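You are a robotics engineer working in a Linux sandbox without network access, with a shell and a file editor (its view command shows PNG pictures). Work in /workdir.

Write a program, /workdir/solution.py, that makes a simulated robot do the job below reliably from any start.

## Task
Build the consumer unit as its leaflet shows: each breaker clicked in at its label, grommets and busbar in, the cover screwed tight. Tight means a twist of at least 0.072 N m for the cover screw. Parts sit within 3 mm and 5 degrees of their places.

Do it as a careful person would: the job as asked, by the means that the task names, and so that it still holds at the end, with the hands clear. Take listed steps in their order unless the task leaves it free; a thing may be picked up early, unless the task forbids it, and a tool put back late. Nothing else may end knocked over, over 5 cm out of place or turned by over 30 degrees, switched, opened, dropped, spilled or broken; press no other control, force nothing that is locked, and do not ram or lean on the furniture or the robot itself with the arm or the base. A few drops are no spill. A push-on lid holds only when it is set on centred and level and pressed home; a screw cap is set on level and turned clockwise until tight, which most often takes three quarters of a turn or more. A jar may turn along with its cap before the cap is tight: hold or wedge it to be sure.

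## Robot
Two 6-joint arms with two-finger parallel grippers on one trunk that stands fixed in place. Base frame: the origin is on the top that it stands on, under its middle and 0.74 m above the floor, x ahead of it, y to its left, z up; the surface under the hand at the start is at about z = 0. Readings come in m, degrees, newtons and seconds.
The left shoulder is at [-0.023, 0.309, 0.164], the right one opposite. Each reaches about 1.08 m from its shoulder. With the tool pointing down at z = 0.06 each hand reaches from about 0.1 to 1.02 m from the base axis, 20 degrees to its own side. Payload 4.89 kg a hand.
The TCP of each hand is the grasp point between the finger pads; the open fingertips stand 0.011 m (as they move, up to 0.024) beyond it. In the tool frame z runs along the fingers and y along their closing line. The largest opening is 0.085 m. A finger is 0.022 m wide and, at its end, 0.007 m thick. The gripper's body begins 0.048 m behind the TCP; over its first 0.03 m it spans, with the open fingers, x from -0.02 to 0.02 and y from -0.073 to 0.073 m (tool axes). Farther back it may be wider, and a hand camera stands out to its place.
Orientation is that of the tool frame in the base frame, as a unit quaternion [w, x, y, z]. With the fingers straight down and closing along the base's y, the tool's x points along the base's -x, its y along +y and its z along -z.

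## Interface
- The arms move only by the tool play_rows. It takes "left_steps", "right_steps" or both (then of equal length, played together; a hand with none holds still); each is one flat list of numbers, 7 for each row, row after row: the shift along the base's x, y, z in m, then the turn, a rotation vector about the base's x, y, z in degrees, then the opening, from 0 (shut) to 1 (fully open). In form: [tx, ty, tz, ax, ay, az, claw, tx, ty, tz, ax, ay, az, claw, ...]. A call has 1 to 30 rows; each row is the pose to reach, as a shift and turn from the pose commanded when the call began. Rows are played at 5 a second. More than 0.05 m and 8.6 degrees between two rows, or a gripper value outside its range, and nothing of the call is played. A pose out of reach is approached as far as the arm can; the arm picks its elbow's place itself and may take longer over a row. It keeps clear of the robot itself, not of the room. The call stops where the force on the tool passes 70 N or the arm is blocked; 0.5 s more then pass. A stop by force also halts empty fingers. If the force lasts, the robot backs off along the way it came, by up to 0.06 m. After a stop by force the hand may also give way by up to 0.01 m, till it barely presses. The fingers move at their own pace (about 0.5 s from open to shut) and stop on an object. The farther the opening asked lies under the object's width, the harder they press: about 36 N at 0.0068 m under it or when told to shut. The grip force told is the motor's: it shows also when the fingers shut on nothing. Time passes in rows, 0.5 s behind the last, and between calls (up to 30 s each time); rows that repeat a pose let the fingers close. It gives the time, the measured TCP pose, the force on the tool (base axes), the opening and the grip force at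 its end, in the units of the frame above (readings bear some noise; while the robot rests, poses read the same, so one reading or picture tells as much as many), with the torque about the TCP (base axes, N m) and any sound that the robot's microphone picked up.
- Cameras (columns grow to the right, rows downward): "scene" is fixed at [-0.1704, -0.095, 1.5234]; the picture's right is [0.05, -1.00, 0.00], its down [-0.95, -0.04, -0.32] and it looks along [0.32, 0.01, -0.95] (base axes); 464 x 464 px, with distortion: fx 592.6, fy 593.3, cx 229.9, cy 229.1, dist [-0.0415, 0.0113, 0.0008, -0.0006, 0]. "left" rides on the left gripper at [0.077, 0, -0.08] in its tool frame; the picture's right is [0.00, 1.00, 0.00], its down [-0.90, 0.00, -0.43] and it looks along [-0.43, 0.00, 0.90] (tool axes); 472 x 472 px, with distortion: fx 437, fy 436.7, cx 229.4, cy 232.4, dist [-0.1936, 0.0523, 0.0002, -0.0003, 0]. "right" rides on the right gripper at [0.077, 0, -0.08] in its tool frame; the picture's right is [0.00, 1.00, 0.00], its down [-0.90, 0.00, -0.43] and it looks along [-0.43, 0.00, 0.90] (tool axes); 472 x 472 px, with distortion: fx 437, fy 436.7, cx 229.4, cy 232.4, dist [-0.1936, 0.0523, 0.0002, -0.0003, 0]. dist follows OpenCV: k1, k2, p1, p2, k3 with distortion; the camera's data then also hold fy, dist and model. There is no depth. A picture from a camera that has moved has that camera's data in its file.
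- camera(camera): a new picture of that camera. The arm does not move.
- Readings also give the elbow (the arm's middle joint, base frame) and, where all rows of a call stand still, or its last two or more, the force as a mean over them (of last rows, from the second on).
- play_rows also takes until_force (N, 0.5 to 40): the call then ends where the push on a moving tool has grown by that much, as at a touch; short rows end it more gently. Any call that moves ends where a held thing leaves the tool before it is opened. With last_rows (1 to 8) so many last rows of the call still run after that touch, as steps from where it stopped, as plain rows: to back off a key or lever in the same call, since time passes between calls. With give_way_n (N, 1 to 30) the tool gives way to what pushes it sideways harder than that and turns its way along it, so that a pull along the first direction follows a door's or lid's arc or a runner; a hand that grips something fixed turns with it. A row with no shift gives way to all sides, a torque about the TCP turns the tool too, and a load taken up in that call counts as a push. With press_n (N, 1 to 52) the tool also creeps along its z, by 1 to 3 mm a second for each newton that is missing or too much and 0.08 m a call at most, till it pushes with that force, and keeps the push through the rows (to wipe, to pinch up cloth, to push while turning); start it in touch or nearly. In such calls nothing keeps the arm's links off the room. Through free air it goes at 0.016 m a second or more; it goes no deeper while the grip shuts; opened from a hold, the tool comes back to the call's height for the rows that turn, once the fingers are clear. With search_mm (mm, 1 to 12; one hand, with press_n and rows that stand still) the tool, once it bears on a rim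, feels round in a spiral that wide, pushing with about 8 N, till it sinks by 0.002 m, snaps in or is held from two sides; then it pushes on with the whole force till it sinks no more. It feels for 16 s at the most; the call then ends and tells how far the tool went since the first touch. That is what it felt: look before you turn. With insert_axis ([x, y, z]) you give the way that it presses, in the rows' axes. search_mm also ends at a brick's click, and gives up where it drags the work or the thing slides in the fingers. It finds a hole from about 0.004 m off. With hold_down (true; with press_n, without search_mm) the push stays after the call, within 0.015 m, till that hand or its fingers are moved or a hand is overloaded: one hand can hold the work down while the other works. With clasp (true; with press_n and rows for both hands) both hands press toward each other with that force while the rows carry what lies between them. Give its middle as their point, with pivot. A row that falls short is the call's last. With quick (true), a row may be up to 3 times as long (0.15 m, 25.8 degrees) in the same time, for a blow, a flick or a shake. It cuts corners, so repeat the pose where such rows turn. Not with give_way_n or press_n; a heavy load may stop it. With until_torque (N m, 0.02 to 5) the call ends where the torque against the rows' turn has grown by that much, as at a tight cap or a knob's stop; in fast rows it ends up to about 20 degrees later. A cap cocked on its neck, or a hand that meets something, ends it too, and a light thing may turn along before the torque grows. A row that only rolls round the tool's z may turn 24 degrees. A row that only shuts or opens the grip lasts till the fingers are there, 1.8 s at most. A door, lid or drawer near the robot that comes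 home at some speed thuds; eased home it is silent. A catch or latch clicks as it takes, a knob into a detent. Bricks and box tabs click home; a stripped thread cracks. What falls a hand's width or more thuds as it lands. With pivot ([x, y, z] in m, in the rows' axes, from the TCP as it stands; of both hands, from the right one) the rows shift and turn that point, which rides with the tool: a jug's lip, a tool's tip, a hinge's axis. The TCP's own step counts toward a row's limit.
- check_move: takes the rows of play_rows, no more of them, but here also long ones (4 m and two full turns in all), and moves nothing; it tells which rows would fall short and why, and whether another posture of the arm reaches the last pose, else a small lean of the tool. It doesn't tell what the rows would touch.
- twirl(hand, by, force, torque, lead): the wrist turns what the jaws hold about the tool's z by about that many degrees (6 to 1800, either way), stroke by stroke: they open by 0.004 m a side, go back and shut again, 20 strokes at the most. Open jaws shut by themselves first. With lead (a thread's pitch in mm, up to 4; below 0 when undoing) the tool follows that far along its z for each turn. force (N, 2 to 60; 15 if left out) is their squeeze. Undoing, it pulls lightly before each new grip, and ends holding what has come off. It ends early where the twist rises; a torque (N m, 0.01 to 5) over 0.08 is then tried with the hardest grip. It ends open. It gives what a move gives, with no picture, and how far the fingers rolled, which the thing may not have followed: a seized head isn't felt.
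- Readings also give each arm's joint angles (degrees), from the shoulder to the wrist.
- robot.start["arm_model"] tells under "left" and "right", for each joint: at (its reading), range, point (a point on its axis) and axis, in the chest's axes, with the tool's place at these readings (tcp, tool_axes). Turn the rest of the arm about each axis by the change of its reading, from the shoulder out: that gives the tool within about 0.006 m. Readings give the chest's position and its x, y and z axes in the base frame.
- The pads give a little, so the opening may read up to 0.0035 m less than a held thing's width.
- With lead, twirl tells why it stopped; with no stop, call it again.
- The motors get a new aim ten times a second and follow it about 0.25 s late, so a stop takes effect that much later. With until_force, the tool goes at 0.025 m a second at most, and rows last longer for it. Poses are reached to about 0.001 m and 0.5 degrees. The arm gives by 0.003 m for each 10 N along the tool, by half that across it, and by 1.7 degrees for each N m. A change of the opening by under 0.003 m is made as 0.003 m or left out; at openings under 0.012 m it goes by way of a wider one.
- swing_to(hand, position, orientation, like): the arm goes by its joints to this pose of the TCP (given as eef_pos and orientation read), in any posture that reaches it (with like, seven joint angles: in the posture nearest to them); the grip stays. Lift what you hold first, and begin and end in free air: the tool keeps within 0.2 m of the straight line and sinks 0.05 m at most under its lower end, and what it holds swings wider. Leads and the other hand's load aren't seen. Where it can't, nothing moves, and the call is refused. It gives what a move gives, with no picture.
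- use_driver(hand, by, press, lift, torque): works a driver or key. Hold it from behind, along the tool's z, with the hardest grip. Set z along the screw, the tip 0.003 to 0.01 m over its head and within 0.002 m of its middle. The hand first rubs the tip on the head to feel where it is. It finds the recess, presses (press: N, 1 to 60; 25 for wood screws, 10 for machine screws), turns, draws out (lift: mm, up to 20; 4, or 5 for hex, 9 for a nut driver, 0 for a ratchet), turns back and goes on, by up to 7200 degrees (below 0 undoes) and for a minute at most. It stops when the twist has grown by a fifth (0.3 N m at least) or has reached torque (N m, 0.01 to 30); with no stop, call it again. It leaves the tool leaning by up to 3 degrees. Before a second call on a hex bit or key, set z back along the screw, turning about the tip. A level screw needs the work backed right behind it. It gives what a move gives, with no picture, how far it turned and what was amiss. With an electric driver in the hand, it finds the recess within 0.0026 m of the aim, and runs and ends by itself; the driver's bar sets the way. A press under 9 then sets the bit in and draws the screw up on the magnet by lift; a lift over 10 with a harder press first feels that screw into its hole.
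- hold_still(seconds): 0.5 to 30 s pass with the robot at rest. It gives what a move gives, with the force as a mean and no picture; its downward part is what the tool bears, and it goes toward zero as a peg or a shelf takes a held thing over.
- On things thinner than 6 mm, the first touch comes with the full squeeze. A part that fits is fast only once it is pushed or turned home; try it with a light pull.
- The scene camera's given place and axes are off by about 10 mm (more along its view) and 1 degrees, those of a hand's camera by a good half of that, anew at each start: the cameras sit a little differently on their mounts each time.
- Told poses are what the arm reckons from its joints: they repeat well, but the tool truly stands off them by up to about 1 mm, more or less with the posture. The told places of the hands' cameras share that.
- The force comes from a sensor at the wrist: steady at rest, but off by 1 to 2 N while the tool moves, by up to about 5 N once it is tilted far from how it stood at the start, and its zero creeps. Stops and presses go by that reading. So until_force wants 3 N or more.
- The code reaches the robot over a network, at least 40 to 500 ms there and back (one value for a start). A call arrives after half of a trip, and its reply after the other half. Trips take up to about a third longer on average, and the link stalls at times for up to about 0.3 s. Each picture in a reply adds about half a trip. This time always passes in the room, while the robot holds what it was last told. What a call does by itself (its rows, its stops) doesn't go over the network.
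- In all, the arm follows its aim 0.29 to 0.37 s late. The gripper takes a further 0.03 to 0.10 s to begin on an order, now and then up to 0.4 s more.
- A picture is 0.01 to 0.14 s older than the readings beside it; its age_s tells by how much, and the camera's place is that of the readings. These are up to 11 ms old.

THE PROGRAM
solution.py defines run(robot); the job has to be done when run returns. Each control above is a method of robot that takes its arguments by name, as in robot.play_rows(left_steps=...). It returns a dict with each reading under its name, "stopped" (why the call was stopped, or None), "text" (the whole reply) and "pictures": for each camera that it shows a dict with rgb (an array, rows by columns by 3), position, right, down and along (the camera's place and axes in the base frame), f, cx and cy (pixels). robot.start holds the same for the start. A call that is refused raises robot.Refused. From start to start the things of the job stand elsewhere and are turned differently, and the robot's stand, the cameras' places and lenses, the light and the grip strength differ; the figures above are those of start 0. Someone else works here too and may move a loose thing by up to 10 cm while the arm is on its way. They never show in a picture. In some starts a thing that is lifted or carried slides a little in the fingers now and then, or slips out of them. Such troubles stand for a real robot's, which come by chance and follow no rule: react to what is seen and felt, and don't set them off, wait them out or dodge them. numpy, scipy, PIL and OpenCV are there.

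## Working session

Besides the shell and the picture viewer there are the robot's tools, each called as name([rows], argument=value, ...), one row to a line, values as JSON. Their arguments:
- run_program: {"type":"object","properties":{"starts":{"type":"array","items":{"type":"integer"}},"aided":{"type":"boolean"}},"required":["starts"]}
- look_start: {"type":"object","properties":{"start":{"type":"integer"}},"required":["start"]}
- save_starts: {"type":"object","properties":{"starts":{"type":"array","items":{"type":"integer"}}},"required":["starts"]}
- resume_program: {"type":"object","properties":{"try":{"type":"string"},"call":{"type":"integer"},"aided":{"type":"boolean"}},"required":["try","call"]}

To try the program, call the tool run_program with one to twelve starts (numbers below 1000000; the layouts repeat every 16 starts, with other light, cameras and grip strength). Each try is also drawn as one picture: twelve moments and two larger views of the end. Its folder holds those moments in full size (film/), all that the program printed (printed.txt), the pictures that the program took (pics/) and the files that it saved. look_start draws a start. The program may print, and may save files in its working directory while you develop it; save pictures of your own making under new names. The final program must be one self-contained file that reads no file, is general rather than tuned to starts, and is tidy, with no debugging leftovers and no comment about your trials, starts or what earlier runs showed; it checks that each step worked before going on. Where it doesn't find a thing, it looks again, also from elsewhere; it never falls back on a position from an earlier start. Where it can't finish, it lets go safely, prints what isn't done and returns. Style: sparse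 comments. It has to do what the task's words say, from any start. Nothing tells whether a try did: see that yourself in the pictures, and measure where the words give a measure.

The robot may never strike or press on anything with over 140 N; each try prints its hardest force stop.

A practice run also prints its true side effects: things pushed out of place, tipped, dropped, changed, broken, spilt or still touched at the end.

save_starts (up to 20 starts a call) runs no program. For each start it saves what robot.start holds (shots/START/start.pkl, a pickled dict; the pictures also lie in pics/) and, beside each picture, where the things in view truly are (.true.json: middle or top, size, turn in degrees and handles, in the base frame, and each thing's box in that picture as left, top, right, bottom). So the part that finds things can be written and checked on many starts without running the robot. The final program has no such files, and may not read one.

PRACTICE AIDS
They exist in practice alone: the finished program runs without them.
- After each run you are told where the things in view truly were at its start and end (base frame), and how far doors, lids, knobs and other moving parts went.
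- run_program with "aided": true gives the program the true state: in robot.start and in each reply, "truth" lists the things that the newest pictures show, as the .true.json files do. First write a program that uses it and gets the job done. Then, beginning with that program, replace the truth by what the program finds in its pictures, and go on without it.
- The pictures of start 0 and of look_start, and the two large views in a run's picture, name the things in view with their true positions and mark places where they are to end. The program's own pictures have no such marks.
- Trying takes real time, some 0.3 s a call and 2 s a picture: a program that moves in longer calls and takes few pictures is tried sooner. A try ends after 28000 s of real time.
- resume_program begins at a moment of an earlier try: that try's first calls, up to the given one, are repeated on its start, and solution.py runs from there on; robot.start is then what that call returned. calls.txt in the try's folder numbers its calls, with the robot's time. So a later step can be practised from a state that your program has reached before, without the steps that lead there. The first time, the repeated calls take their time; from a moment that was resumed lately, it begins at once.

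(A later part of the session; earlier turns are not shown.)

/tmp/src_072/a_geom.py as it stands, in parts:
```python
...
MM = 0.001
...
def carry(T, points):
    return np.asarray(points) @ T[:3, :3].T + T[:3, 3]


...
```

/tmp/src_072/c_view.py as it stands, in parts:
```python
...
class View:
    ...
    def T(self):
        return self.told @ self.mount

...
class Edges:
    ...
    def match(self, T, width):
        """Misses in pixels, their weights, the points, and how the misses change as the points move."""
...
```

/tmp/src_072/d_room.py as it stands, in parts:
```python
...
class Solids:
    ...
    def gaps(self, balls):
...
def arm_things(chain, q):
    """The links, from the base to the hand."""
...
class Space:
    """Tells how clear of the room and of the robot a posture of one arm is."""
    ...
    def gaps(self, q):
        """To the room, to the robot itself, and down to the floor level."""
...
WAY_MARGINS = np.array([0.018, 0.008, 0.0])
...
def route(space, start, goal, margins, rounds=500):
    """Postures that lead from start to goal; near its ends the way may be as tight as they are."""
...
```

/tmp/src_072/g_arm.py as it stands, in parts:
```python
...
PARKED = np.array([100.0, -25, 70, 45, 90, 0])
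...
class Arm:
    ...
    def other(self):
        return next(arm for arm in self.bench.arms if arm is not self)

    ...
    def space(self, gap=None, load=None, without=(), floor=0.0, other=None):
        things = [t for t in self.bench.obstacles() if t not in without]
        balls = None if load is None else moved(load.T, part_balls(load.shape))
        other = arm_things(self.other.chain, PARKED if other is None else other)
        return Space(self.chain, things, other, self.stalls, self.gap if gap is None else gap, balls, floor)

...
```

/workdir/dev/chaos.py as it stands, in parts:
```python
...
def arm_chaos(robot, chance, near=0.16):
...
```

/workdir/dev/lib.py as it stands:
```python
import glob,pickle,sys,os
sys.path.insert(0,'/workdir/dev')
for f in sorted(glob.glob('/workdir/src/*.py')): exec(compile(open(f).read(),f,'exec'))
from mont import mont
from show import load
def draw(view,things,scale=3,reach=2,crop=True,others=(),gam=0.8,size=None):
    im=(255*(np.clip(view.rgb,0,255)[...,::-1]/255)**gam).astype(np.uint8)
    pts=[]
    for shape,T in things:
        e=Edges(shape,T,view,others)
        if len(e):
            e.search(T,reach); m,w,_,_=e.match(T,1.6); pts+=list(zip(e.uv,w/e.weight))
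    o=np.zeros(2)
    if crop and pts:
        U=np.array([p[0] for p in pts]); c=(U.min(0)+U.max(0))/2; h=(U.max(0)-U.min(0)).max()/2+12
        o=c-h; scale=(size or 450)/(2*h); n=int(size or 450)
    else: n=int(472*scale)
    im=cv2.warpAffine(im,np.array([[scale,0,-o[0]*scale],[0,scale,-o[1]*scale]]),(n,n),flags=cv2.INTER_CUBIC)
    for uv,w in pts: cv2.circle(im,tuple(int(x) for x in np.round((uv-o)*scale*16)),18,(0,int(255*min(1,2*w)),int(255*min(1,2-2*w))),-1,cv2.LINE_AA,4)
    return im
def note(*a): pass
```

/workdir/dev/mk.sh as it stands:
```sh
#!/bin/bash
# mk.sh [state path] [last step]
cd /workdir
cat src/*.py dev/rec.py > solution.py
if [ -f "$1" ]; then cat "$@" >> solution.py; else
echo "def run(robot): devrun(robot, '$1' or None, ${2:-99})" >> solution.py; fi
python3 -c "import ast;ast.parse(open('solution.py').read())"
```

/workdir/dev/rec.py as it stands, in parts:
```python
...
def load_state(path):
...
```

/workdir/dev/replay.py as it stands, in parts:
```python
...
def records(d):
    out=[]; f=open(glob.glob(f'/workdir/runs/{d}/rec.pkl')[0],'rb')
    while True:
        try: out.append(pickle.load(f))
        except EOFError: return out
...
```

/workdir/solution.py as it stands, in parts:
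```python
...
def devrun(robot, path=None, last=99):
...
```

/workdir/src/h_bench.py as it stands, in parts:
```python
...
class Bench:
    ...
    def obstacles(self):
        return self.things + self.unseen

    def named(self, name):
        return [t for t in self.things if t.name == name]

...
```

resume_program(try="074_start262", call=203, aided=true)

```text
start 262: the program ran to its end; ended at 858 s after 106 calls; force stops 0; side effects: none; picture: runs/075_start262/film.png
truly, at the start (base frame, m): comb busbar middle [0.12, -0.012, 0.014], turned 89.0 degrees; cable grommet middle [0.327, 0.149, 0.015], turned 155.0 degrees; cable grommet middle [0.174, 0.061, 0.015], turned -52.0 degrees; consumer unit cover middle [0.36, 0.301, 0.013], turned 86.0 degrees; main switch middle [0.508, -0.409, 0.018], turned -46.0 degrees; earth leakage breaker middle [0.117, -0.177, 0.018], turned 95.0 degrees; oven breaker middle [0.377, -0.308, 0.041], turned -97.0 degrees; hob breaker middle [0.366, -0.209, 0.041], turned -107.0 degrees; socket breaker middle [0.379, -0.36, 0.041], turned -96.0 degrees; fan breaker middle [0.175, -0.275, 0.041], turned -84.0 degrees; lighting breaker middle [0.259, -0.211, 0.041], turned -85.0 degrees; blanking piece middle [0.255, -0.369, 0.036], turned -103.0 degrees; cover screw middle [0.164, 0.397, 0.003], turned 156.0 degrees; electric cross screwdriver middle [0.531, -0.278, 0.159], turned -89.0 degrees; way bar (green end pushed in: it drives in; red: o middle [0.526, -0.278, 0.108], slid to 0.005 (shut -0.005, open 0.005); consumer unit leaflet middle [0.613, 0.033, 0.133], turned -93.0 degrees
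truly, at the end (base frame, m): comb busbar middle [0.12, -0.012, 0.014], turned 89.0 degrees; cable grommet middle [0.327, 0.149, 0.015], turned 155.0 degrees; cable grommet middle [0.174, 0.061, 0.015], turned -52.0 degrees; consumer unit cover middle [0.36, 0.301, 0.013], turned 86.0 degrees; earth leakage breaker middle [0.117, -0.177, 0.018], turned 95.0 degrees; socket breaker middle [0.379, -0.36, 0.041], turned -96.0 degrees; fan breaker middle [0.175, -0.275, 0.041], turned -84.0 degrees; lighting breaker middle [0.259, -0.211, 0.041], turned -85.0 degrees; blanking piece middle [0.255, -0.369, 0.036], turned -103.0 degrees; cover screw middle [0.164, 0.397, 0.003], turned 156.0 degrees; cover screw middle [0.087, 0.272, 0.003], turned -74.0 degrees
truly, parts that move: way bar (green end pushed in: it drives in; red: o slides from -5 (shut) to 5 (open) mm: 5 at the start, 5 to 5 on the way, 5 at the end
Trying again: the grommet slipped.
```

```bash
cd /workdir; grep -v "best\|gone?" runs/075_start262/notes.txt | cut -c1-150; grep -n "chaos" -r dev/*.py dev/*.sh /tmp/*.py 2>/dev/null | grep -v "^dev/chaos\|final" | head -5; tail -8 $(grep -l arm_chaos runs/06*/solution.py runs/05*/solution.py | tail -1)
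```

```text
215 search 6 [] [0.39, -0.11, 0.03] [1.0, -0.0, -0.01]
215 found [91.7, 35.5, 31.4]
215 plan grommet right False 7.41 1.0
217 locate grommet 0.68 [-0.26, 0.6, -0.02] 1.34 
220 locate grommet 0.65 [-0.21, -0.19, 0.02] 0.64 
220 down [0.7, 0.12, 0.09] 0.61
221 gap 0.0092 0.009
224    firm 0.4 slid 0.6
224 in hand 0.6 [0.66, -1.58, -1.82] [0.7, -6.9, 0.6]
226 set [0.3, 0.2, 3.3]
240 search 6 [] [0.22, -0.14, 0.02] [-1.0, 0.0, 0.0]
240 plan grommet right False -0.44 0.7
243 locate grommet 0.69 [-0.51, -0.37, -0.02] 0.14 
246 locate grommet 0.69 [-0.36, 0.74, 0.16] 0.44 
246 down [0.36, -0.66, -0.38] 0.91
247 gap 0.0092 0.009
251    firm 0.77 slid 0.81
251 in hand 0.77 [0.56, -0.01, 0.13] [0.0, 0.76, -0.07]
253 set [-0.18, -1.02, 0.28]
255 plan grommet right False -0.37 0.71
257 locate grommet 0.74 [0.17, -0.87, -0.02] 0.0777 
260 locate grommet 0.64 [-0.3, 0.19, 0.15] 0.23 
260 down [0.17, 0.34, 0.11] 0.23
261 gap 0.0092 0.009
262 TROUBLE the grommet slipped
275 search 6 [] [0.12, 0.14, 0.02] [-1.0, -0.0, 0.0]
275 plan grommet right False -0.35 0.71
278 locate grommet 0.74 [0.8, -0.35, 0.02] 0.16 
281 locate grommet 0.76 [-0.63, 0.32, 0.6] 0.63 
281 down [1.04, 0.94, -0.82] 0.75
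282 gap 0.0088 0.009
285    firm 0.82 slid 0.84
285 in hand 0.82 [-0.81, 0.18, -0.23] [0.04, -0.48, 0.13]
287 set [-0.1, -0.28, 0.13]
289 plan grommet right True 0.34 1.0
292 locate grommet 0.81 [-0.88, 0.21, -0.01] 0.2 
295 locate grommet 0.65 [-0.06, 0.11, 0.04] 0.11 
295 down [0.14, 0.51, 0.11] 0.18
296 gap 0.0088 0.009
300    firm 0.67 slid 0.68
300 in hand 0.67 [-0.48, 0.27, 0.0] [-0.27, -0.72, -0.08]
300 box 0.68 307.2 [-0.03, 0.21, -0.36]
302 touch [0.24, -0.28, 0.24] [0.0, -0.3, 1.8]
304 press [0.24, -0.08, -0.06] [-1.3, -0.9, 6.9] 
307 box 0.64 343.4 [-0.15, 0.49, -0.17]
307 seated 0.69 71.0 [-0.12, 0.4, -0.01] 0.82
307 == DONE
/tmp/c1.py:3:    arm_chaos(robot, {'grommet': .4, 'breaker': .25, 'busbar': .6, 'cover': .3, 'screw': .5}); devrun(robot)
/tmp/ch1.py:4:    arm_chaos(robot, {'grommet': 0.35, 'breaker': 0.14, 'busbar': 0.4, 'cover': 0.25, 'screw': 0.3}, 0.12)
    def seat2(self, part, move, fitting): prime(part, move); return seat(self, part, move, fitting)
    def stand2(self, part, move): prime(part, move); return stand(self, part, move)
    Work.seat, Work.stand_in_hole = seat2, stand2

SALT = 11
def run(robot):
    arm_chaos(robot, {'grommet': 0.35, 'breaker': 0.14, 'busbar': 0.4, 'cover': 0.25, 'screw': 0.3}, 0.12)
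    devrun(robot, None, 15)
```

```bash
cd /workdir; cat > /tmp/ch2.py <<'E'

SALT = 12
def run(robot):
    arm_chaos(robot, {'grommet': 0.2, 'breaker': 0.12, 'busbar': 0.35, 'cover': 0.25, 'screw': 0.2}, 0.14)
    devrun(robot, None, 15)
E
dev/mk.sh dev/chaos.py /tmp/ch2.py; tail -5 solution.py
```

```text
SALT = 12
def run(robot):
    arm_chaos(robot, {'grommet': 0.2, 'breaker': 0.12, 'busbar': 0.35, 'cover': 0.25, 'screw': 0.2}, 0.14)
    devrun(robot, None, 15)
```

run_program(starts=[298,299,300,301,302,303], aided=true)

```text
start 298: the program ran to its end; ended at 96 s after 53 calls; force stops 0; side effects: none; picture: runs/076_start298/film.png
truly, at the start (base frame, m): comb busbar middle [0.16, -0.05, 0.014], turned 83.0 degrees; cable grommet middle [0.12, 0.23, 0.015], turned 90.0 degrees; cable grommet middle [0.11, 0.147, 0.015], turned 113.0 degrees; cable grommet middle [0.247, 0.092, 0.015], turned -47.0 degrees; consumer unit cover middle [0.341, 0.286, 0.013], turned -90.0 degrees; main switch middle [0.09, -0.161, 0.018], turned -116.0 degrees; earth leakage breaker middle [0.252, -0.164, 0.041], turned -163.0 degrees; oven breaker middle [0.189, -0.317, 0.041], turned -96.0 degrees; hob breaker middle [0.387, -0.206, 0.041], turned -110.0 degrees; socket breaker middle [0.396, -0.415, 0.041], turned -59.0 degrees; fan breaker middle [0.342, -0.299, 0.041], turned -92.0 degrees; lighting breaker middle [0.266, -0.253, 0.041], turned -101.0 degrees; blanking piece middle [0.266, -0.397, 0.036], turned -78.0 degrees; consumer unit leaflet middle [0.561, 0.027, 0.133], turned -89.0 degrees; electric cross screwdriver middle [0.482, -0.29, 0.159], turned -84.0 degrees; way bar (green end pushed in: it drives in; red: o middle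 [0.478, -0.291, 0.108], slid to 0.005 (shut -0.005, open 0.005)
truly, at the end (base frame, m): comb busbar middle [0.16, -0.05, 0.014], turned 83.0 degrees; cable grommet middle [0.12, 0.23, 0.015], turned 90.0 degrees; cable grommet middle [0.11, 0.147, 0.015], turned 113.0 degrees; cable grommet middle [0.247, 0.092, 0.015], turned -47.0 degrees; consumer unit cover middle [0.341, 0.286, 0.013], turned -90.0 degrees; earth leakage breaker middle [0.252, -0.164, 0.041], turned -163.0 degrees; hob breaker middle [0.387, -0.206, 0.041], turned -110.0 degrees; socket breaker middle [0.396, -0.415, 0.041], turned -59.0 degrees; fan breaker middle [0.342, -0.299, 0.041], turned -92.0 degrees; lighting breaker middle [0.266, -0.253, 0.041], turned -101.0 degrees; blanking piece middle [0.266, -0.397, 0.036], turned -78.0 degrees; electric cross screwdriver middle [0.482, -0.29, 0.159], turned -84.0 degrees; tool block middle [0.483, -0.29, 0.035], turned -84.0 degrees
truly, parts that move: way bar (green end pushed in: it drives in; red: o slides from -5 (shut) to 5 (open) mm: 5 at the start, 5 to 5 on the way, 5 at the end; electric cross screwdriver shaft turns from 0 (shut) to 360 (open) degrees: 0 at the start, 0 to 0 on the way, 0 at the end
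Trying again: there is no free way for the right arm.
Trying again: there is no free way for the right arm.
Trying again: there is no free way for the right arm.
Trying again: there is no free way for the right arm.
Trying again: there is no free way for the right arm.
Trying again: there is no free way for the right arm.
Trying again: there is no free way for the right arm.
Trying again: there is no free way for the right arm.
Trying again: there is no free way for the right arm.
Trying again: there is no free way for the right arm.
Trying again: there is no free way for the right arm.
Trying again: there is no free way for the right arm.
Trying again: there is no free way for the right arm.
Trying again: there is no free way for the right arm.
Trying again: there is no free way for the right arm.
Trying again: there is no free way for the right arm.
Trying again: there is no free way for the right arm.
Trying again: there is no free way for the right arm.
Trying again: there is no free way for the right arm.
Trying again: there is no free way for the right arm.
Trying again: there is no free way for the right arm.
Trying again: there is no free way for the right arm.
Trying again: there is no free way for the right arm.
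Trying again: there is no free way for the right arm.
Trying again: there is no free way for the right arm.
Trying again: there is no free way for the right arm.
Trying again: there is no free way for the right arm.
Trying again: there is no free way for the right arm.
Trying again: there is no free way for the right arm.
Trying again: there is no free way for the right arm.
FAILED grommet 1 there is no free way for the right arm

start 299: the program ran to its end; ended at 1267 s after 463 calls; force stops 0; side effects: none; picture: runs/076_start299/film.png
truly, at the start (base frame, m): comb busbar middle [0.094, -0.014, 0.014], turned -74.0 degrees; cable grommet middle [0.147, 0.28, 0.015], turned 123.0 degrees; cable grommet middle [0.147, 0.209, 0.015], turned -80.0 degrees; consumer unit cover middle [0.362, 0.267, 0.013], turned -96.0 degrees; main switch middle [0.482, -0.426, 0.018], turned 27.0 degrees; earth leakage breaker middle [0.142, -0.157, 0.018], turned 19.0 degrees; oven breaker middle [0.306, -0.311, 0.041], turned -82.0 degrees; hob breaker middle [0.361, -0.208, 0.041], turned -70.0 degrees; socket breaker middle [0.328, -0.422, 0.041], turned -95.0 degrees; fan breaker middle [0.186, -0.273, 0.041], turned -108.0 degrees; lighting breaker middle [0.392, -0.271, 0.041], turned -89.0 degrees; blanking piece middle [0.186, -0.333, 0.036], turned -109.0 degrees; cover screw middle [0.245, 0.405, 0.003], turned 84.0 degrees; cover screw middle [0.237, 0.284, 0.004], turned -153.0 degrees; electric cross screwdriver middle [0.491, -0.283, 0.159], turned -101.0 degrees; way bar (green end pushed in: it drives in; red: o middle [0.487, -0.282, 0.108], slid to 0.005 (shut -0.005, open 0.005)
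truly, at the end (base frame, m): cable grommet middle [0.429, 0.046, 0.067], turned 90.0 degrees; cable grommet middle [0.429, -0.074, 0.067], turned 90.0 degrees; cable grommet middle [0.429, -0.015, 0.067], turned -90.0 degrees; consumer unit cover middle [0.355, -0.015, 0.09], turned -90.0 degrees; main switch middle [0.355, 0.057, 0.058], turned -90.0 degrees; earth leakage breaker middle [0.355, 0.021, 0.058], turned -90.0 degrees; oven breaker middle [0.355, -0.006, 0.058], turned -90.0 degrees; hob breaker middle [0.355, -0.024, 0.058], turned -90.0 degrees; socket breaker middle [0.355, -0.042, 0.058], turned -90.0 degrees; fan breaker middle [0.355, -0.06, 0.058], turned -90.0 degrees; lighting breaker middle [0.355, -0.078, 0.058], turned -90.0 degrees; blanking piece middle [0.355, -0.096, 0.053], turned 90.0 degrees; cover screw middle [0.355, -0.119, 0.086], turned -109.0 degrees; cover screw middle [0.355, 0.089, 0.086], turned 64.0 degrees; consumer unit leaflet middle [0.61, 0.075, 0.133], turned -93.0 degrees; air vent middle [0.387, 0.498, 0.052], turned -90.0 degrees
truly, parts that move: way bar (green end pushed in: it drives in; red: o slides from -5 (shut) to 5 (open) mm: 5 at the start, 5 to 5 on the way, 5 at the end; electric cross screwdriver shaft turns from 0 (shut) to 360 (open) degrees: 0 at the start, 0 to 0 on the way, 0 at the end
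Trying again: the main switch slipped.

start 300: the program ran to its end; ended at 1754 s after 627 calls; force stops 0; side effects: none; picture: runs/076_start300/film.png
truly, at the start (base frame, m): comb busbar middle [0.129, -0.042, 0.014], turned -33.0 degrees; cable grommet middle [0.097, 0.177, 0.015], turned -2.0 degrees; cable grommet middle [0.175, 0.155, 0.015], turned -164.0 degrees; cable grommet middle [0.101, 0.025, 0.015], turned -148.0 degrees; consumer unit cover middle [0.373, 0.295, 0.013], turned -108.0 degrees; main switch middle [0.359, -0.318, 0.041], turned -87.0 degrees; earth leakage breaker middle [0.15, -0.212, 0.018], turned 172.0 degrees; oven breaker middle [0.183, -0.326, 0.041], turned -97.0 degrees; hob breaker middle [0.369, -0.203, 0.041], turned -87.0 degrees; socket breaker middle [0.355, -0.419, 0.041], turned -91.0 degrees; fan breaker middle [0.253, -0.274, 0.041], turned -96.0 degrees; lighting breaker middle [0.422, -0.264, 0.041], turned -89.0 degrees; blanking piece middle [0.336, -0.382, 0.036], turned -89.0 degrees; cover screw middle [0.182, 0.401, 0.003], turned 50.0 degrees; consumer unit leaflet middle [0.603, 0.121, 0.133], turned -91.0 degrees; electric cross screwdriver middle [0.523, -0.306, 0.159], turned -94.0 degrees
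truly, at the end (base frame, m): cable grommet middle [0.429, 0.045, 0.067], turned 90.0 degrees; cable grommet middle [0.429, -0.075, 0.067], turned -90.0 degrees; cable grommet middle [0.429, -0.015, 0.067], turned -90.0 degrees; consumer unit cover middle [0.355, -0.015, 0.09], turned -90.0 degrees; main switch middle [0.355, 0.057, 0.058], turned -90.0 degrees; earth leakage breaker middle [0.355, 0.021, 0.058], turned -90.0 degrees; oven breaker middle [0.355, -0.006, 0.058], turned -90.0 degrees; hob breaker middle [0.355, -0.024, 0.058], turned -90.0 degrees; socket breaker middle [0.355, -0.042, 0.058], turned -90.0 degrees; fan breaker middle [0.355, -0.06, 0.058], turned -90.0 degrees; lighting breaker middle [0.355, -0.078, 0.058], turned -90.0 degrees; blanking piece middle [0.355, -0.096, 0.053], turned -90.0 degrees; cover screw middle [0.355, 0.089, 0.086], turned 76.0 degrees; cover screw middle [0.355, -0.119, 0.086], turned -83.0 degrees; way bar (green end pushed in: it drives in; red: o middle [0.519, -0.305, 0.108], slid to 0.005 (shut -0.005, open 0.005); electric cross screwdriver middle [0.523, -0.306, 0.159], turned -94.0 degrees
truly, parts that move: way bar (green end pushed in: it drives in; red: o slides from -5 (shut) to 5 (open) mm: 5 at the start, 5 to 5 on the way, 5 at the end; electric cross screwdriver shaft turns from 0 (shut) to 360 (open) degrees: 0 at the start, 0 to 0 on the way, 0 at the end
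Trying again: the grommet slipped.
Trying again: the grommet slipped.
Trying again: the earth leakage breaker slipped.
Trying again: the earth leakage breaker slipped.
Trying again: the fan breaker slipped.
Trying again: the cover slipped.

start 301: the program ran to its end; ended at 1667 s after 622 calls; force stops 0; side effects: none; picture: runs/076_start301/film.png
truly, at the start (base frame, m): comb busbar middle [0.21, -0.021, 0.021], turned -90.0 degrees; cable grommet middle [0.052, 0.154, 0.015], turned -49.0 degrees; cable grommet middle [0.292, 0.17, 0.015], turned 26.0 degrees; cable grommet middle [0.21, 0.1, 0.023], turned -90.0 degrees; consumer unit cover middle [0.415, 0.359, 0.013], turned 7.0 degrees; main switch middle [0.283, -0.449, 0.018], turned -133.0 degrees; earth leakage breaker middle [0.151, -0.184, 0.018], turned -108.0 degrees; oven breaker middle [0.228, -0.316, 0.041], turned -82.0 degrees; hob breaker middle [0.257, -0.184, 0.041], turned -102.0 degrees; socket breaker middle [0.353, -0.312, 0.041], turned -103.0 degrees; fan breaker middle [0.258, -0.228, 0.041], turned -89.0 degrees; lighting breaker middle [0.359, -0.204, 0.041], turned -96.0 degrees; blanking piece middle [0.124, -0.291, 0.036], turned -121.0 degrees; electric cross screwdriver middle [0.49, -0.275, 0.159], turned -123.0 degrees; consumer unit leaflet middle [0.614, 0.015, 0.133], turned -90.0 degrees; way bar (green end pushed in: it drives in; red: o middle [0.486, -0.273, 0.108], slid to 0.005 (shut -0.005, open 0.005)
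truly, at the end (base frame, m): cable grommet middle [0.429, 0.045, 0.067], turned -90.0 degrees; cable grommet middle [0.429, -0.015, 0.067], turned 90.0 degrees; cable grommet middle [0.428, -0.075, 0.067], turned -90.0 degrees; consumer unit cover middle [0.355, -0.015, 0.09], turned -90.0 degrees; main switch middle [0.355, 0.057, 0.058], turned -90.0 degrees; earth leakage breaker middle [0.355, 0.021, 0.058], turned -90.0 degrees; oven breaker middle [0.355, -0.006, 0.058], turned -90.0 degrees; hob breaker middle [0.355, -0.024, 0.058], turned -90.0 degrees; socket breaker middle [0.355, -0.042, 0.058], turned -90.0 degrees; fan breaker middle [0.355, -0.06, 0.058], turned -89.0 degrees; lighting breaker middle [0.355, -0.078, 0.058], turned -89.0 degrees; blanking piece middle [0.355, -0.096, 0.053], turned 91.0 degrees; cover screw middle [0.355, 0.089, 0.086], turned -37.0 degrees; cover screw middle [0.355, -0.119, 0.086], turned -100.0 degrees; way bar (green end pushed in: it drives in; red: o middle [0.486, -0.273, 0.108], slid to 0.005 (shut -0.005, open 0.005); electric cross screwdriver middle [0.49, -0.275, 0.159], turned -123.0 degrees
truly, parts that move: way bar (green end pushed in: it drives in; red: o slides from -5 (shut) to 5 (open) mm: 5 at the start, 5 to 5 on the way, 5 at the end; electric cross screwdriver shaft turns from 0 (shut) to 360 (open) degrees: 0 at the start, 0 to 0 on the way, 0 at the end
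Trying again: the grommet slipped.
Trying again: the grommet slipped.
Trying again: the earth leakage breaker slipped.
Trying again: the earth leakage breaker has moved.
Trying again: the hob breaker slipped.
Trying again: the screw slipped.

start 302: the program ran to its end; ended at 1763 s after 690 calls; force stops 0; side effects: none; picture: runs/076_start302/film.png
truly, at the start (base frame, m): comb busbar middle [0.125, -0.204, 0.014], turned 132.0 degrees; cable grommet middle [0.118, -0.012, 0.015], turned -158.0 degrees; cable grommet middle [0.176, -0.111, 0.015], turned -113.0 degrees; cable grommet middle [0.06, -0.169, 0.015], turned -105.0 degrees; consumer unit cover middle [0.378, 0.077, 0.013], turned 113.0 degrees; main switch middle [0.414, -0.521, 0.041], turned -89.0 degrees; earth leakage breaker middle [0.216, -0.383, 0.018], turned 176.0 degrees; oven breaker middle [0.203, -0.524, 0.041], turned -82.0 degrees; hob breaker middle [0.438, -0.411, 0.041], turned -84.0 degrees; socket breaker middle [0.388, -0.582, 0.041], turned -112.0 degrees; lighting breaker middle [0.362, -0.46, 0.041], turned -96.0 degrees; blanking piece middle [0.246, -0.582, 0.036], turned -92.0 degrees; consumer unit leaflet middle [0.612, -0.16, 0.133], turned -89.0 degrees
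truly, at the end (base frame, m): consumer unit cover middle [0.356, -0.215, 0.09], turned -90.0 degrees; main switch middle [0.355, -0.143, 0.058], turned -90.0 degrees; earth leakage breaker middle [0.355, -0.179, 0.058], turned -90.0 degrees; oven breaker middle [0.355, -0.206, 0.058], turned -90.0 degrees; hob breaker middle [0.355, -0.224, 0.058], turned -90.0 degrees; socket breaker middle [0.355, -0.242, 0.058], turned -90.0 degrees; fan breaker middle [0.355, -0.26, 0.058], turned -90.0 degrees; lighting breaker middle [0.355, -0.278, 0.058], turned -90.0 degrees; blanking piece middle [0.355, -0.296, 0.053], turned 90.0 degrees; flow meter middle [0.265, 0.3, 0.043], turned -90.0 degrees; flow meter middle [0.325, 0.3, 0.043], turned -90.0 degrees; flow meter middle [0.265, 0.36, 0.043], turned -90.0 degrees; air vent middle [0.387, 0.298, 0.052], turned -90.0 degrees; air vent middle [0.387, 0.362, 0.052], turned -90.0 degrees
truly, parts that move: way bar (green end pushed in: it drives in; red: o slides from -5 (shut) to 5 (open) mm: 5 at the start, 5 to 5 on the way, 5 at the end; electric cross screwdriver shaft turns from 0 (shut) to 360 (open) degrees: 0 at the start, 0 to 0 on the way, 0 at the end
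Trying again: the cover slipped.
Trying again: the screw slipped.
FAILED screw 2 can't find the screw

start 303: the program ran to its end; ended at 2444 s after 830 calls; force stops 0; side effects: none; picture: runs/076_start303/film.png
truly, at the start (base frame, m): comb busbar middle [0.187, -0.122, 0.014], turned -179.0 degrees; cable grommet middle [0.111, 0.058, 0.015], turned -94.0 degrees; consumer unit cover middle [0.355, 0.27, 0.013], turned -90.0 degrees; main switch middle [0.359, -0.322, 0.041], turned -94.0 degrees; earth leakage breaker middle [0.031, -0.141, 0.018], turned -66.0 degrees; oven breaker middle [0.143, -0.272, 0.041], turned -69.0 degrees; hob breaker middle [0.495, -0.175, 0.041], turned -89.0 degrees; socket breaker middle [0.255, -0.414, 0.041], turned -81.0 degrees; fan breaker middle [0.269, -0.196, 0.041], turned -106.0 degrees; lighting breaker middle [0.381, -0.22, 0.041], turned -94.0 degrees; blanking piece middle [0.213, -0.36, 0.036], turned -81.0 degrees; cover screw middle [0.165, 0.241, 0.003], turned -104.0 degrees; electric cross screwdriver middle [0.517, -0.307, 0.159], turned -112.0 degrees; way bar (green end pushed in: it drives in; red: o middle [0.513, -0.305, 0.108], slid to 0.005 (shut -0.005, open 0.005); tool block middle [0.518, -0.307, 0.035], turned -112.0 degrees; box leaflet middle [0.831, -0.19, 0.133], turned 90.0 degrees
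truly, at the end (base frame, m): comb busbar middle [0.306, -0.033, 0.025], turned 90.0 degrees; cable grommet middle [0.429, -0.075, 0.07], turned -90.0 degrees; cable grommet middle [0.429, -0.015, 0.067], turned 90.0 degrees; cable grommet middle [0.429, 0.045, 0.067], turned -90.0 degrees; consumer unit cover middle [0.355, 0.27, 0.013], turned -90.0 degrees; main switch middle [0.355, 0.057, 0.058], turned -90.0 degrees; earth leakage breaker middle [0.355, 0.021, 0.058], turned -90.0 degrees; oven breaker middle [0.355, -0.006, 0.058], turned -90.0 degrees; hob breaker middle [0.355, -0.024, 0.058], turned -90.0 degrees; socket breaker middle [0.355, -0.042, 0.058], turned -90.0 degrees; fan breaker middle [0.355, -0.06, 0.058], turned -90.0 degrees; lighting breaker middle [0.355, -0.078, 0.058], turned -90.0 degrees; blanking piece middle [0.355, -0.096, 0.053], turned 90.0 degrees; cover screw middle [0.069, 0.197, 0.003], turned -79.0 degrees; cover screw middle [0.165, 0.241, 0.003], turned -104.0 degrees; consumer unit leaflet middle [0.564, 0.064, 0.133], turned -91.0 degrees
truly, parts that move: way bar (green end pushed in: it drives in; red: o slides from -5 (shut) to 5 (open) mm: 5 at the start, 5 to 5 on the way, 5 at the end; electric cross screwdriver shaft turns from 0 (shut) to 360 (open) degrees: 0 at the start, 0 to 0 on the way, 0 at the end
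Trying again: the grommet slipped.
Trying again: the earth leakage breaker has moved.
Trying again: the busbar slipped.
Trying again: the busbar has moved.
Trying again: the fingers missed the busbar.
Trying again: the busbar has moved.
Trying again: the busbar has moved.
Trying again: the busbar has moved.
Trying again: the fingers missed the busbar.
Trying again: the fingers missed the busbar.
FAILED busbar no hand can get at the busbar
```

```bash
cd /workdir; head -24 runs/076_start298/notes.txt | cut -c1-150; tail -2 runs/076_start298/log.txt | cut -c1-200; cd dev; export OMP_NUM_THREADS=1 OPENBLAS_NUM_THREADS=1; cat > t_298.py <<'E'
from replay import *
np.set_printoptions(precision=3,suppress=True,linewidth=160)
b=load_state(glob.glob('/workdir/runs/076_start298/state_00*')[0])
for t in b.things: print(t.name,t.middle, t.shape.half[0]/MM if t.name in('foreign','fringe') else '')
for a in b.arms:
    print(a.name,a.q,a.T[:3,3],a.parked,a.gap,a.opening)
    sp=a.space(0.085,None,floor=b.floor,other=a.other.q); print(' gaps here',sp.gaps(a.q),'parked',sp.gaps(PARKED))
a=b.arms[1]
for t in b.obstacles():
    s=Space(a.chain,[t],arm_things(a.other.chain,a.other.q),[],0.085,None,b.floor); g=s.gaps(a.q)[0]; g2=s.gaps(PARKED)[0]
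    if min(g,g2)<0.03: print(t.name,t.middle,round(g,4),round(g2,4))
E
python3 t_298.py
```

```text
0 == 0 finding the parts 0 0
53    best
53    best
53    best
53    best
53    best
53 driver 0.61
53    best
53    best
53 == 1 grommet 1 96 188
53 plan grommet left True 0.24 1.0
53 TROUBLE there is no free way for the right arm
53 plan grommet left True 0.24 1.0
53 TROUBLE there is no free way for the right arm
53 plan grommet right True 0.33 1.0
53 TROUBLE there is no free way for the right arm
53 plan grommet right True 0.33 1.0
53 TROUBLE there is no free way for the right arm
53 plan grommet left True 1.07 1.0
53 TROUBLE there is no free way for the right arm
53 plan grommet left True 1.07 1.0
53 TROUBLE there is no free way for the right arm
53 plan grommet right True 1.16 1.0
53 TROUBLE there is no free way for the right arm
52 96.2 play_rows right 14 {} [0.172, -0.4326, 0.3062] [0.0, -0.1, -0.8] 0.0852 head pan, tilt: [-1.4, 61.9]
53 96.2 camera right 0 {'camera': 'right'}    taken
box [ 0.355 -0.014  0.041] 
cover [0.341 0.286 0.015] 
rack [0.21  0.081 0.008] 
holder [0.215 0.326 0.008] 
leaflet [0.631 0.028 0.081] 
block [ 0.483 -0.29   0.035] 
driver [ 0.477 -0.291  0.115] 
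oven breaker [ 0.188 -0.316  0.041] 
blanking piece [ 0.266 -0.397  0.036] 
socket breaker [ 0.396 -0.414  0.041] 
lighting breaker [ 0.266 -0.252  0.041] 
hob breaker [ 0.386 -0.206  0.04 ] 
fan breaker [ 0.342 -0.299  0.041] 
main switch [ 0.09  -0.16   0.018] 
earth leakage breaker [ 0.251 -0.164  0.04 ] 
foreign [0.327 0.544 0.043] [65.  86.  12.5]
fringe [0.327 0.544 0.043] [71.  92.  12.5]
grommet [0.11  0.148 0.016] 
grommet [0.247 0.093 0.015] 
grommet [0.12  0.231 0.015] 
busbar [ 0.16  -0.049  0.013] 
left [100.1 -24.9  70.   45.   90.1  -0.1] [-0.106  0.248  0.584] True 0.0852 0.085
 gaps here [0.323 0.087 0.383] parked [0.322 0.088 0.383]
right [-49.3 -45.6 120.8  53.7 103.8 -31.4] [ 0.172 -0.433  0.306] False 0.0852 0.085
 gaps here [0.03  0.014 0.191] parked [0.309 0.088 0.383]
oven breaker [ 0.188 -0.316  0.041] 0.0295 0.4838
```

```bash
cd /workdir; grep -v "best\|gone?" runs/076_start303/notes.txt | awk '/== 1 /,/== 4 /' | cut -c1-130 | grep -v "locate\|down\|gap\|firm"; echo; grep -v "gone?" runs/076_start302/notes.txt | awk '/== 15 /,0' | grep -v best | cut -c1-120 | head -50
```

```text
50 == 1 grommet 1 86 175
50 plan grommet left True 0.25 1.0
59 DROP grommet [-51.5, -49.4, 127.2]
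61 TROUBLE the grommet slipped
73 search 6 [] [0.33, -0.06, 0.02] [0.29, -0.95, -0.11]
73 plan grommet right False 7.73 0.99
84 in hand 0.84 [-0.71, -0.04, -0.18] [-0.03, -0.36, 0.04]
86 set [0.67, -0.1, 0.1]
100 search 6 [] [0.12, -0.04, 0.0] [0.0, 1.0, -0.0]
100 plan grommet right False 6.56 1.0
109 in hand 0.8 [0.37, 0.28, 0.12] [-0.09, 0.4, 0.2]
111 set [0.58, 0.15, 0.18]
125 search 6 [] [0.14, -0.0, 0.0] [0.0, 1.0, 0.0]
125 plan grommet right False 6.01 1.0
136 in hand 0.79 [0.1, -0.24, 0.09] [-0.01, 0.1, 0.12]
138 set [-0.2, 0.03, 0.15]
152 search 6 [] [0.16, -0.04, 0.0] [-0.0, 1.0, -0.0]
152 plan grommet right False 0.32 1.0
154 plan grommet right False 0.31 1.0
164 in hand 0.69 [-2.53, 0.22, 2.79] [-0.1, -7.1, 0.0]
166 set [0.0, 0.69, 0.78]
180 search 6 [] [0.16, -0.18, 0.0] [-0.0, 1.0, -0.0]
180 plan grommet right False 0.82 0.7
192 in hand 0.53 [-0.4, 0.71, -0.07] [0.09, 0.02, -0.28]
194 set [0.2, -0.0, 6.8]
196 plan grommet right True 0.23 1.0
205 in hand 0.57 [-0.62, 0.08, 0.01] [-0.25, -0.91, -0.12]
205 box 0.68 252.4 [0.18, -0.06, 0.02]
207 touch [0.1, 0.4, 3.7] [0.7, 0.4, 0.7]
209 press [0.33, 0.0, 2.2] [2.1, 2.7, 4.8] 
212 box 0.68 315.8 [0.2, 0.05, 0.28]
212 seated 0.66 119.0 [0.7, 0.53, 0.66] 1.17
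212 == 2 grommet 2 639 749
212 plan grommet right False -0.61 0.91
222 in hand 0.7 [-0.33, -0.22, 0.12] [-0.11, -0.85, -0.31]
224 set [-0.11, 0.05, 0.56]
226 plan grommet left True 0.47 1.0
236 in hand 0.75 [0.39, 0.11, 0.13] [-0.25, -0.68, 0.07]
236 box 0.65 213.2 [-0.57, -0.04, -0.38]
238 touch [-0.0, 0.3, 26.8] [1.0, 0.8, -0.8]
240 search [-0.41, 0.86, 0.33] [1.0, -1.7, -0.1]
242 press [-0.21, 0.66, -0.67] [1.8, -2.1, 3.9] 
245 box 0.65 292.0 [-0.12, -0.32, -0.01]
245 seated 0.76 81.8 [-0.66, 0.17, -0.03] 0.68
245 == 3 grommet 3 736 817
245 plan grommet left True 0.26 1.0
255 in hand 0.7 [-1.27, 0.12, -0.03] [0.19, -1.07, 0.17]
255 box 0.67 192.0 [-0.16, 0.31, -0.21]
257 touch [0.28, -0.33, 0.74] [0.7, -0.2, 0.7]
259 press [0.48, -0.53, -0.86] [0.5, -2.2, 5.6] 
262 box 0.69 271.2 [-0.28, 0.18, -0.19]
262 seated 0.7 85.8 [0.68, 0.34, -0.72] 0.96
262 == 4 main switch 777 846

408 == 15 screw 2 1142 919
412    lying 0.78 standing 0.61
412 speck [0.05, 0.09, 0.0] 0.78
412 plan screw right False 0.28 0.64
414    lying 0.86 standing 0.8
414 locate screw 0.85 [0.0, 0.0, 0.0] 0.0 
417    lying 0.83 standing 0.79
417 locate screw 0.83 [-0.7, -0.3, 0.0] 0.0 
422 down [-0.0, -0.12, -0.58] 0.2
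423 gap 0.0087 0.0089
429 set [-0.43, 0.23, 1.02]
435    lying 0.78 standing 0.65
435 speck [0.32, 0.01, 0.0] 0.78
435 plan screw right True 1.04 1.0
437    lying 0.88 standing 0.85
437 locate screw 0.87 [0.0, 0.0, 0.0] 0.0 
440    lying 0.78 standing 0.73
440 locate screw 0.73 [-0.7, 0.7, 0.0] 0.0 
446 down [-0.04, -0.55, -0.86] 0.26
447 gap 0.0087 0.0089
451 box 0.76 281.8 [0.79, 1.07, -0.04]
453 box 0.71 294.4 [0.82, 0.79, -0.15]
455 DROP screw [-102.3, -3.6, 108.7]
457 TROUBLE the screw slipped
458 speck [0.35, -0.11, 0.0] 0
468    lying 0.34 standing 0.25
468 speck [0.36, -0.05, 0.0] 0.34
472    lying 0.4 standing 0.26
472 speck [0.23, -0.27, 0.0] 0.4
476    lying 0.2 standing 0.17
476 speck [0.29, -0.03, 0.0] 0.2
482 dark 0.0387 -112 -6
482 search 3 ['screw'] [0.35, -0.11, 0.1] [0.0, -0.01, 1.0]
492    lying 0.25 standing 0.25
492 speck [0.21, 0.06, 0.0] 0.25
496    lying 0.25 standing 0.4
496 speck [0.52, 0.06, 0.0] 0.4
500    lying 0.0 standing 0.21
500 speck [0.2, -0.31, 0.0] 0.21
500 search 6 ['screw'] [0.35, -0.11, 0.1] [0.0, -0.01, 1.0]
536    lying 0.15 standing 0.15
536 speck [0.0, -0.77, 0.0] 0.15
542    lying 0.37 standing 0.43
542 speck [0.38, 0.26, 0.0] 0.43
548    lying 0.2 standing 0.18
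548 speck [0.17, -0.77, 0.0] 0.2
548 search 14 ['screw'] [0.35, -0.11, 0.1] [0.0, -0.01, 1.0]
566    lying 0.33 standing 0.27
566 speck [0.35, -0.05, 0.0] 0.33
570    lying 0.28 standing 0.26
```

```bash
cd /workdir/dev; export OMP_NUM_THREADS=1 OPENBLAS_NUM_THREADS=1; cat >> t_298.py <<'E'
sp=a.space(0.085,None,floor=b.floor,other=a.other.q)
for q1 in (-45.6,-25,-70,0):
    print(q1,[ (q0,round(sp.gaps(np.r_[q0,q1,a.q[2:]])[0]*1000/6,1)) for q0 in range(-130,40,10)])
print(a.chain.limits)
o=b.named('oven breaker')[0]; print(carry(o.T,o.shape.corners)[:,2].max(), a.chain.base)
for m in (WAY_MARGINS/3, np.array([0,0.002,0]), np.array([-0.012,0.002,0])):
    t0=time.time(); w=route(sp,a.q,PARKED,m); print(m,None if w is None else len(w),time.time()-t0)
E
python3 t_298.py | tail -16 | sed 's/np.float64//g'; grep "right" ../runs/076_start298/log.txt | grep play_rows | tail -9 | cut -c1-100; python3 - <<'E'
from replay import *
for k,(n,kw,r) in enumerate(records('076_start298')):
    if n=='play_rows' and k>28: print(k,r['right_joint angles'])
E
```

```text
 gaps here [0.03  0.014 0.191] parked [0.309 0.088 0.383]
oven breaker [ 0.188 -0.316  0.041] 0.0295 0.4838
-45.6 [(-130, (30.9)), (-120, (31.1)), (-110, (32.0)), (-100, (33.5)), (-90, (27.7)), (-80, (23.6)), (-70, (22.7)), (-60, (17.4)), (-50, (5.5)), (-40, (1.0)), (-30, (5.4)), (-20, (16.6)), (-10, (33.3)), (0, (36.1)), (10, (35.7)), (20, (35.5)), (30, (35.5))]
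-25 [(-130, (17.9)), (-120, (17.5)), (-110, (17.9)), (-100, (19.1)), (-90, (21.1)), (-80, (18.3)), (-70, (19.7)), (-60, (7.4)), (-50, (-2.6)), (-40, (-4.2)), (-30, (3.6)), (-20, (17.8)), (-10, (28.7)), (0, (29.1)), (10, (27.9)), (20, (27.1)), (30, (27.0))]
-70 [(-130, (26.9)), (-120, (27.0)), (-110, (29.3)), (-100, (34.4)), (-90, (27.7)), (-80, (27.1)), (-70, (31.1)), (-60, (22.3)), (-50, (17.5)), (-40, (11.8)), (-30, (13.5)), (-20, (21.8)), (-10, (36.0)), (0, (41.7)), (10, (33.7)), (20, (23.7)), (30, (15.4))]
0 [(-130, (3.0)), (-120, (1.7)), (-110, (1.8)), (-100, (2.4)), (-90, (3.3)), (-80, (4.1)), (-70, (6.5)), (-60, (-1.2)), (-50, (-7.4)), (-40, (-4.7)), (-30, (0.9)), (-20, (10.7)), (-10, (5.4)), (0, (4.3)), (10, (8.7)), (20, (15.8)), (30, (15.2))]
[[-170.  170.]
 [ -95.  112.]
 [   2.  164.]
 [ -66.  273.]
 [-170.  170.]
 [-175.  175.]]
0.08103078082253516 [ 0.06 -0.42  0.  ]
[0.006 0.003 0.   ] None 5.845742464065552
[0.    0.002 0.   ] 2 0.12023186683654785
[-0.012  0.002  0.   ] 2 0.12042713165283203
36 69.2 play_rows right 15 {} [0.3661, -0.0096, 0.2989] [-0.4, 0.3, -0.8] 0.0852 head pan, tilt: [-1
38 71.8 play_rows right 7 {} [0.2128, -0.0804, 0.2959] [1.3, -0.5, 0.9] 0.0852 head pan, tilt: [-1.4
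40 75.1 play_rows right 11 {} [0.354, -0.0913, 0.2956] [-0.2, -0.2, 0.3] 0.0852 head pan, tilt: [-1.
42 82.0 play_rows right 7 {} [0.3892, -0.113, 0.307] [0.2, 0.4, -0.1] 0.0852 head pan, tilt: [-1.4, 
44 85.2 play_rows right 10 {} [0.154, -0.1143, 0.3063] [-0.3, 0.3, -1.1] 0.0852 head pan, tilt: [-1.
46 87.3 play_rows right 5 {} [0.1452, -0.25, 0.3066] [-0.2, 0.9, -0.8] 0.0852 head pan, tilt: [-1.4,
48 90.1 play_rows right 8 {} [0.3982, -0.2501, 0.3068] [-0.3, 0.7, -0.5] 0.0852 head pan, tilt: [-1.
50 92.2 play_rows right 5 {} [0.4147, -0.39, 0.3068] [-0.3, 1.0, -0.4] 0.0852 head pan, tilt: [-1.4,
52 96.2 play_rows right 14 {} [0.172, -0.4326, 0.3062] [0.0, -0.1, -0.8] 0.0852 head pan, tilt: [-1.
30 [100.3, -25.0, 0.0, 70.0, 45.1, 90.2, 0.5]
31 [51.5, 1.9, 0.0, 85.4, 86.9, 89.6, 111.9]
32 [44.8, 7.7, 0.0, 89.4, 97.9, 89.9, 134.5]
34 [64.5, 11.5, 0.0, 85.0, 89.6, 108.6, 111.1]
36 [35.4, 11.3, 0.0, 81.9, 73.4, 84.5, 14.3]
38 [50.4, -27.7, 0.0, 124.4, 114.2, 98.3, 24.0]
40 [30.6, -9.2, 0.0, 105.8, 96.4, 90.1, -59.5]
42 [39.0, -3.2, 0.0, 101.4, 94.2, 115.2, -80.1]
44 [51.3, -11.0, 0.0, 103.0, 66.6, 93.8, -7.6]
46 [40.2, -31.4, 0.0, 116.3, 63.1, 104.1, -32.3]
48 [21.9, -13.5, 0.0, 110.2, 93.4, 115.2, -82.0]
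50 [-0.4, -15.0, 0.0, 110.5, 89.0, 114.7, -74.3]
52 [-49.3, -45.6, 0.0, 120.8, 53.7, 103.8, -31.4]
```

```bash
cd /workdir; cat > /tmp/pr.py <<'E'
import glob,re,numpy as np
rows=[]
for f in sorted(glob.glob('runs/0[4-7]*/notes.txt')):
    step='';press=None
    for l in open(f):
        if ' == ' in l: step=l
        if 'grommet' not in step and '075' not in f: continue
        m=re.match(r'\d+ press \[(.*?)\]',l)
        if m: press=float(m.group(1).split(',')[2])
        m=re.match(r'\d+ seated (\S+) (\S+) \[(.*?)\]',l)
        if m and press is not None: rows.append((press,float(m.group(3).split(',')[2]),float(m.group(1)),f.split('/')[1],l.split()[0])); press=None
P=np.array([r[:2] for r in rows]); print(len(P)); print(np.percentile(P,[0,1,5,50,95,99,100],axis=0).round(2).T)
for r in sorted(rows,key=lambda r:-(r[0]+r[1]))[:16]: print(r)
print(); 
for r in sorted(rows,key=lambda r:-(r[0]))[:10]: print(r)
E
python3 /tmp/pr.py
```

```text
273
[[-18.3   -2.48  -1.68  -0.18   1.05   2.62   4.2 ]
 [ -1.52  -1.34  -1.09  -0.26   0.45   0.67   0.82]]
(4.2, 0.07, 0.8, '076_start300', '102')
(3.6, 0.28, 0.82, '059_start162', '69')
(3.1, 0.42, 0.68, '057_start151', '78')
(2.2, 0.66, 0.66, '076_start303', '212')
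(1.99, 0.33, 0.72, '061_start169', '82')
(2.12, -0.24, 0.61, '044_start112', '99')
(1.14, 0.7, 0.78, '057_start146', '65')
(1.21, 0.49, 0.8, '044_start100', '113')
(1.28, 0.33, 0.81, '049_start122', '71')
(1.38, 0.13, 0.69, '059_start164', '100')
(0.65, 0.82, 0.81, '076_start300', '234')
(0.8, 0.64, 0.81, '049_start118', '66')
(1.19, 0.17, 0.83, '076_start300', '168')
(2.44, -1.19, 0.69, '040_start87', '147')
(0.84, 0.38, 0.78, '044_start98', '65')
(0.93, 0.26, 0.78, '061_start171', '123')

(4.2, 0.07, 0.8, '076_start300', '102')
(3.6, 0.28, 0.82, '059_start162', '69')
(3.1, 0.42, 0.68, '057_start151', '78')
(2.44, -1.19, 0.69, '040_start87', '147')
(2.2, 0.66, 0.66, '076_start303', '212')
(2.12, -0.24, 0.61, '044_start112', '99')
(1.99, 0.33, 0.72, '061_start169', '82')
(1.38, 0.13, 0.69, '059_start164', '100')
(1.28, 0.33, 0.81, '049_start122', '71')
(1.26, -0.45, 0.73, '070_start199', '89')
```

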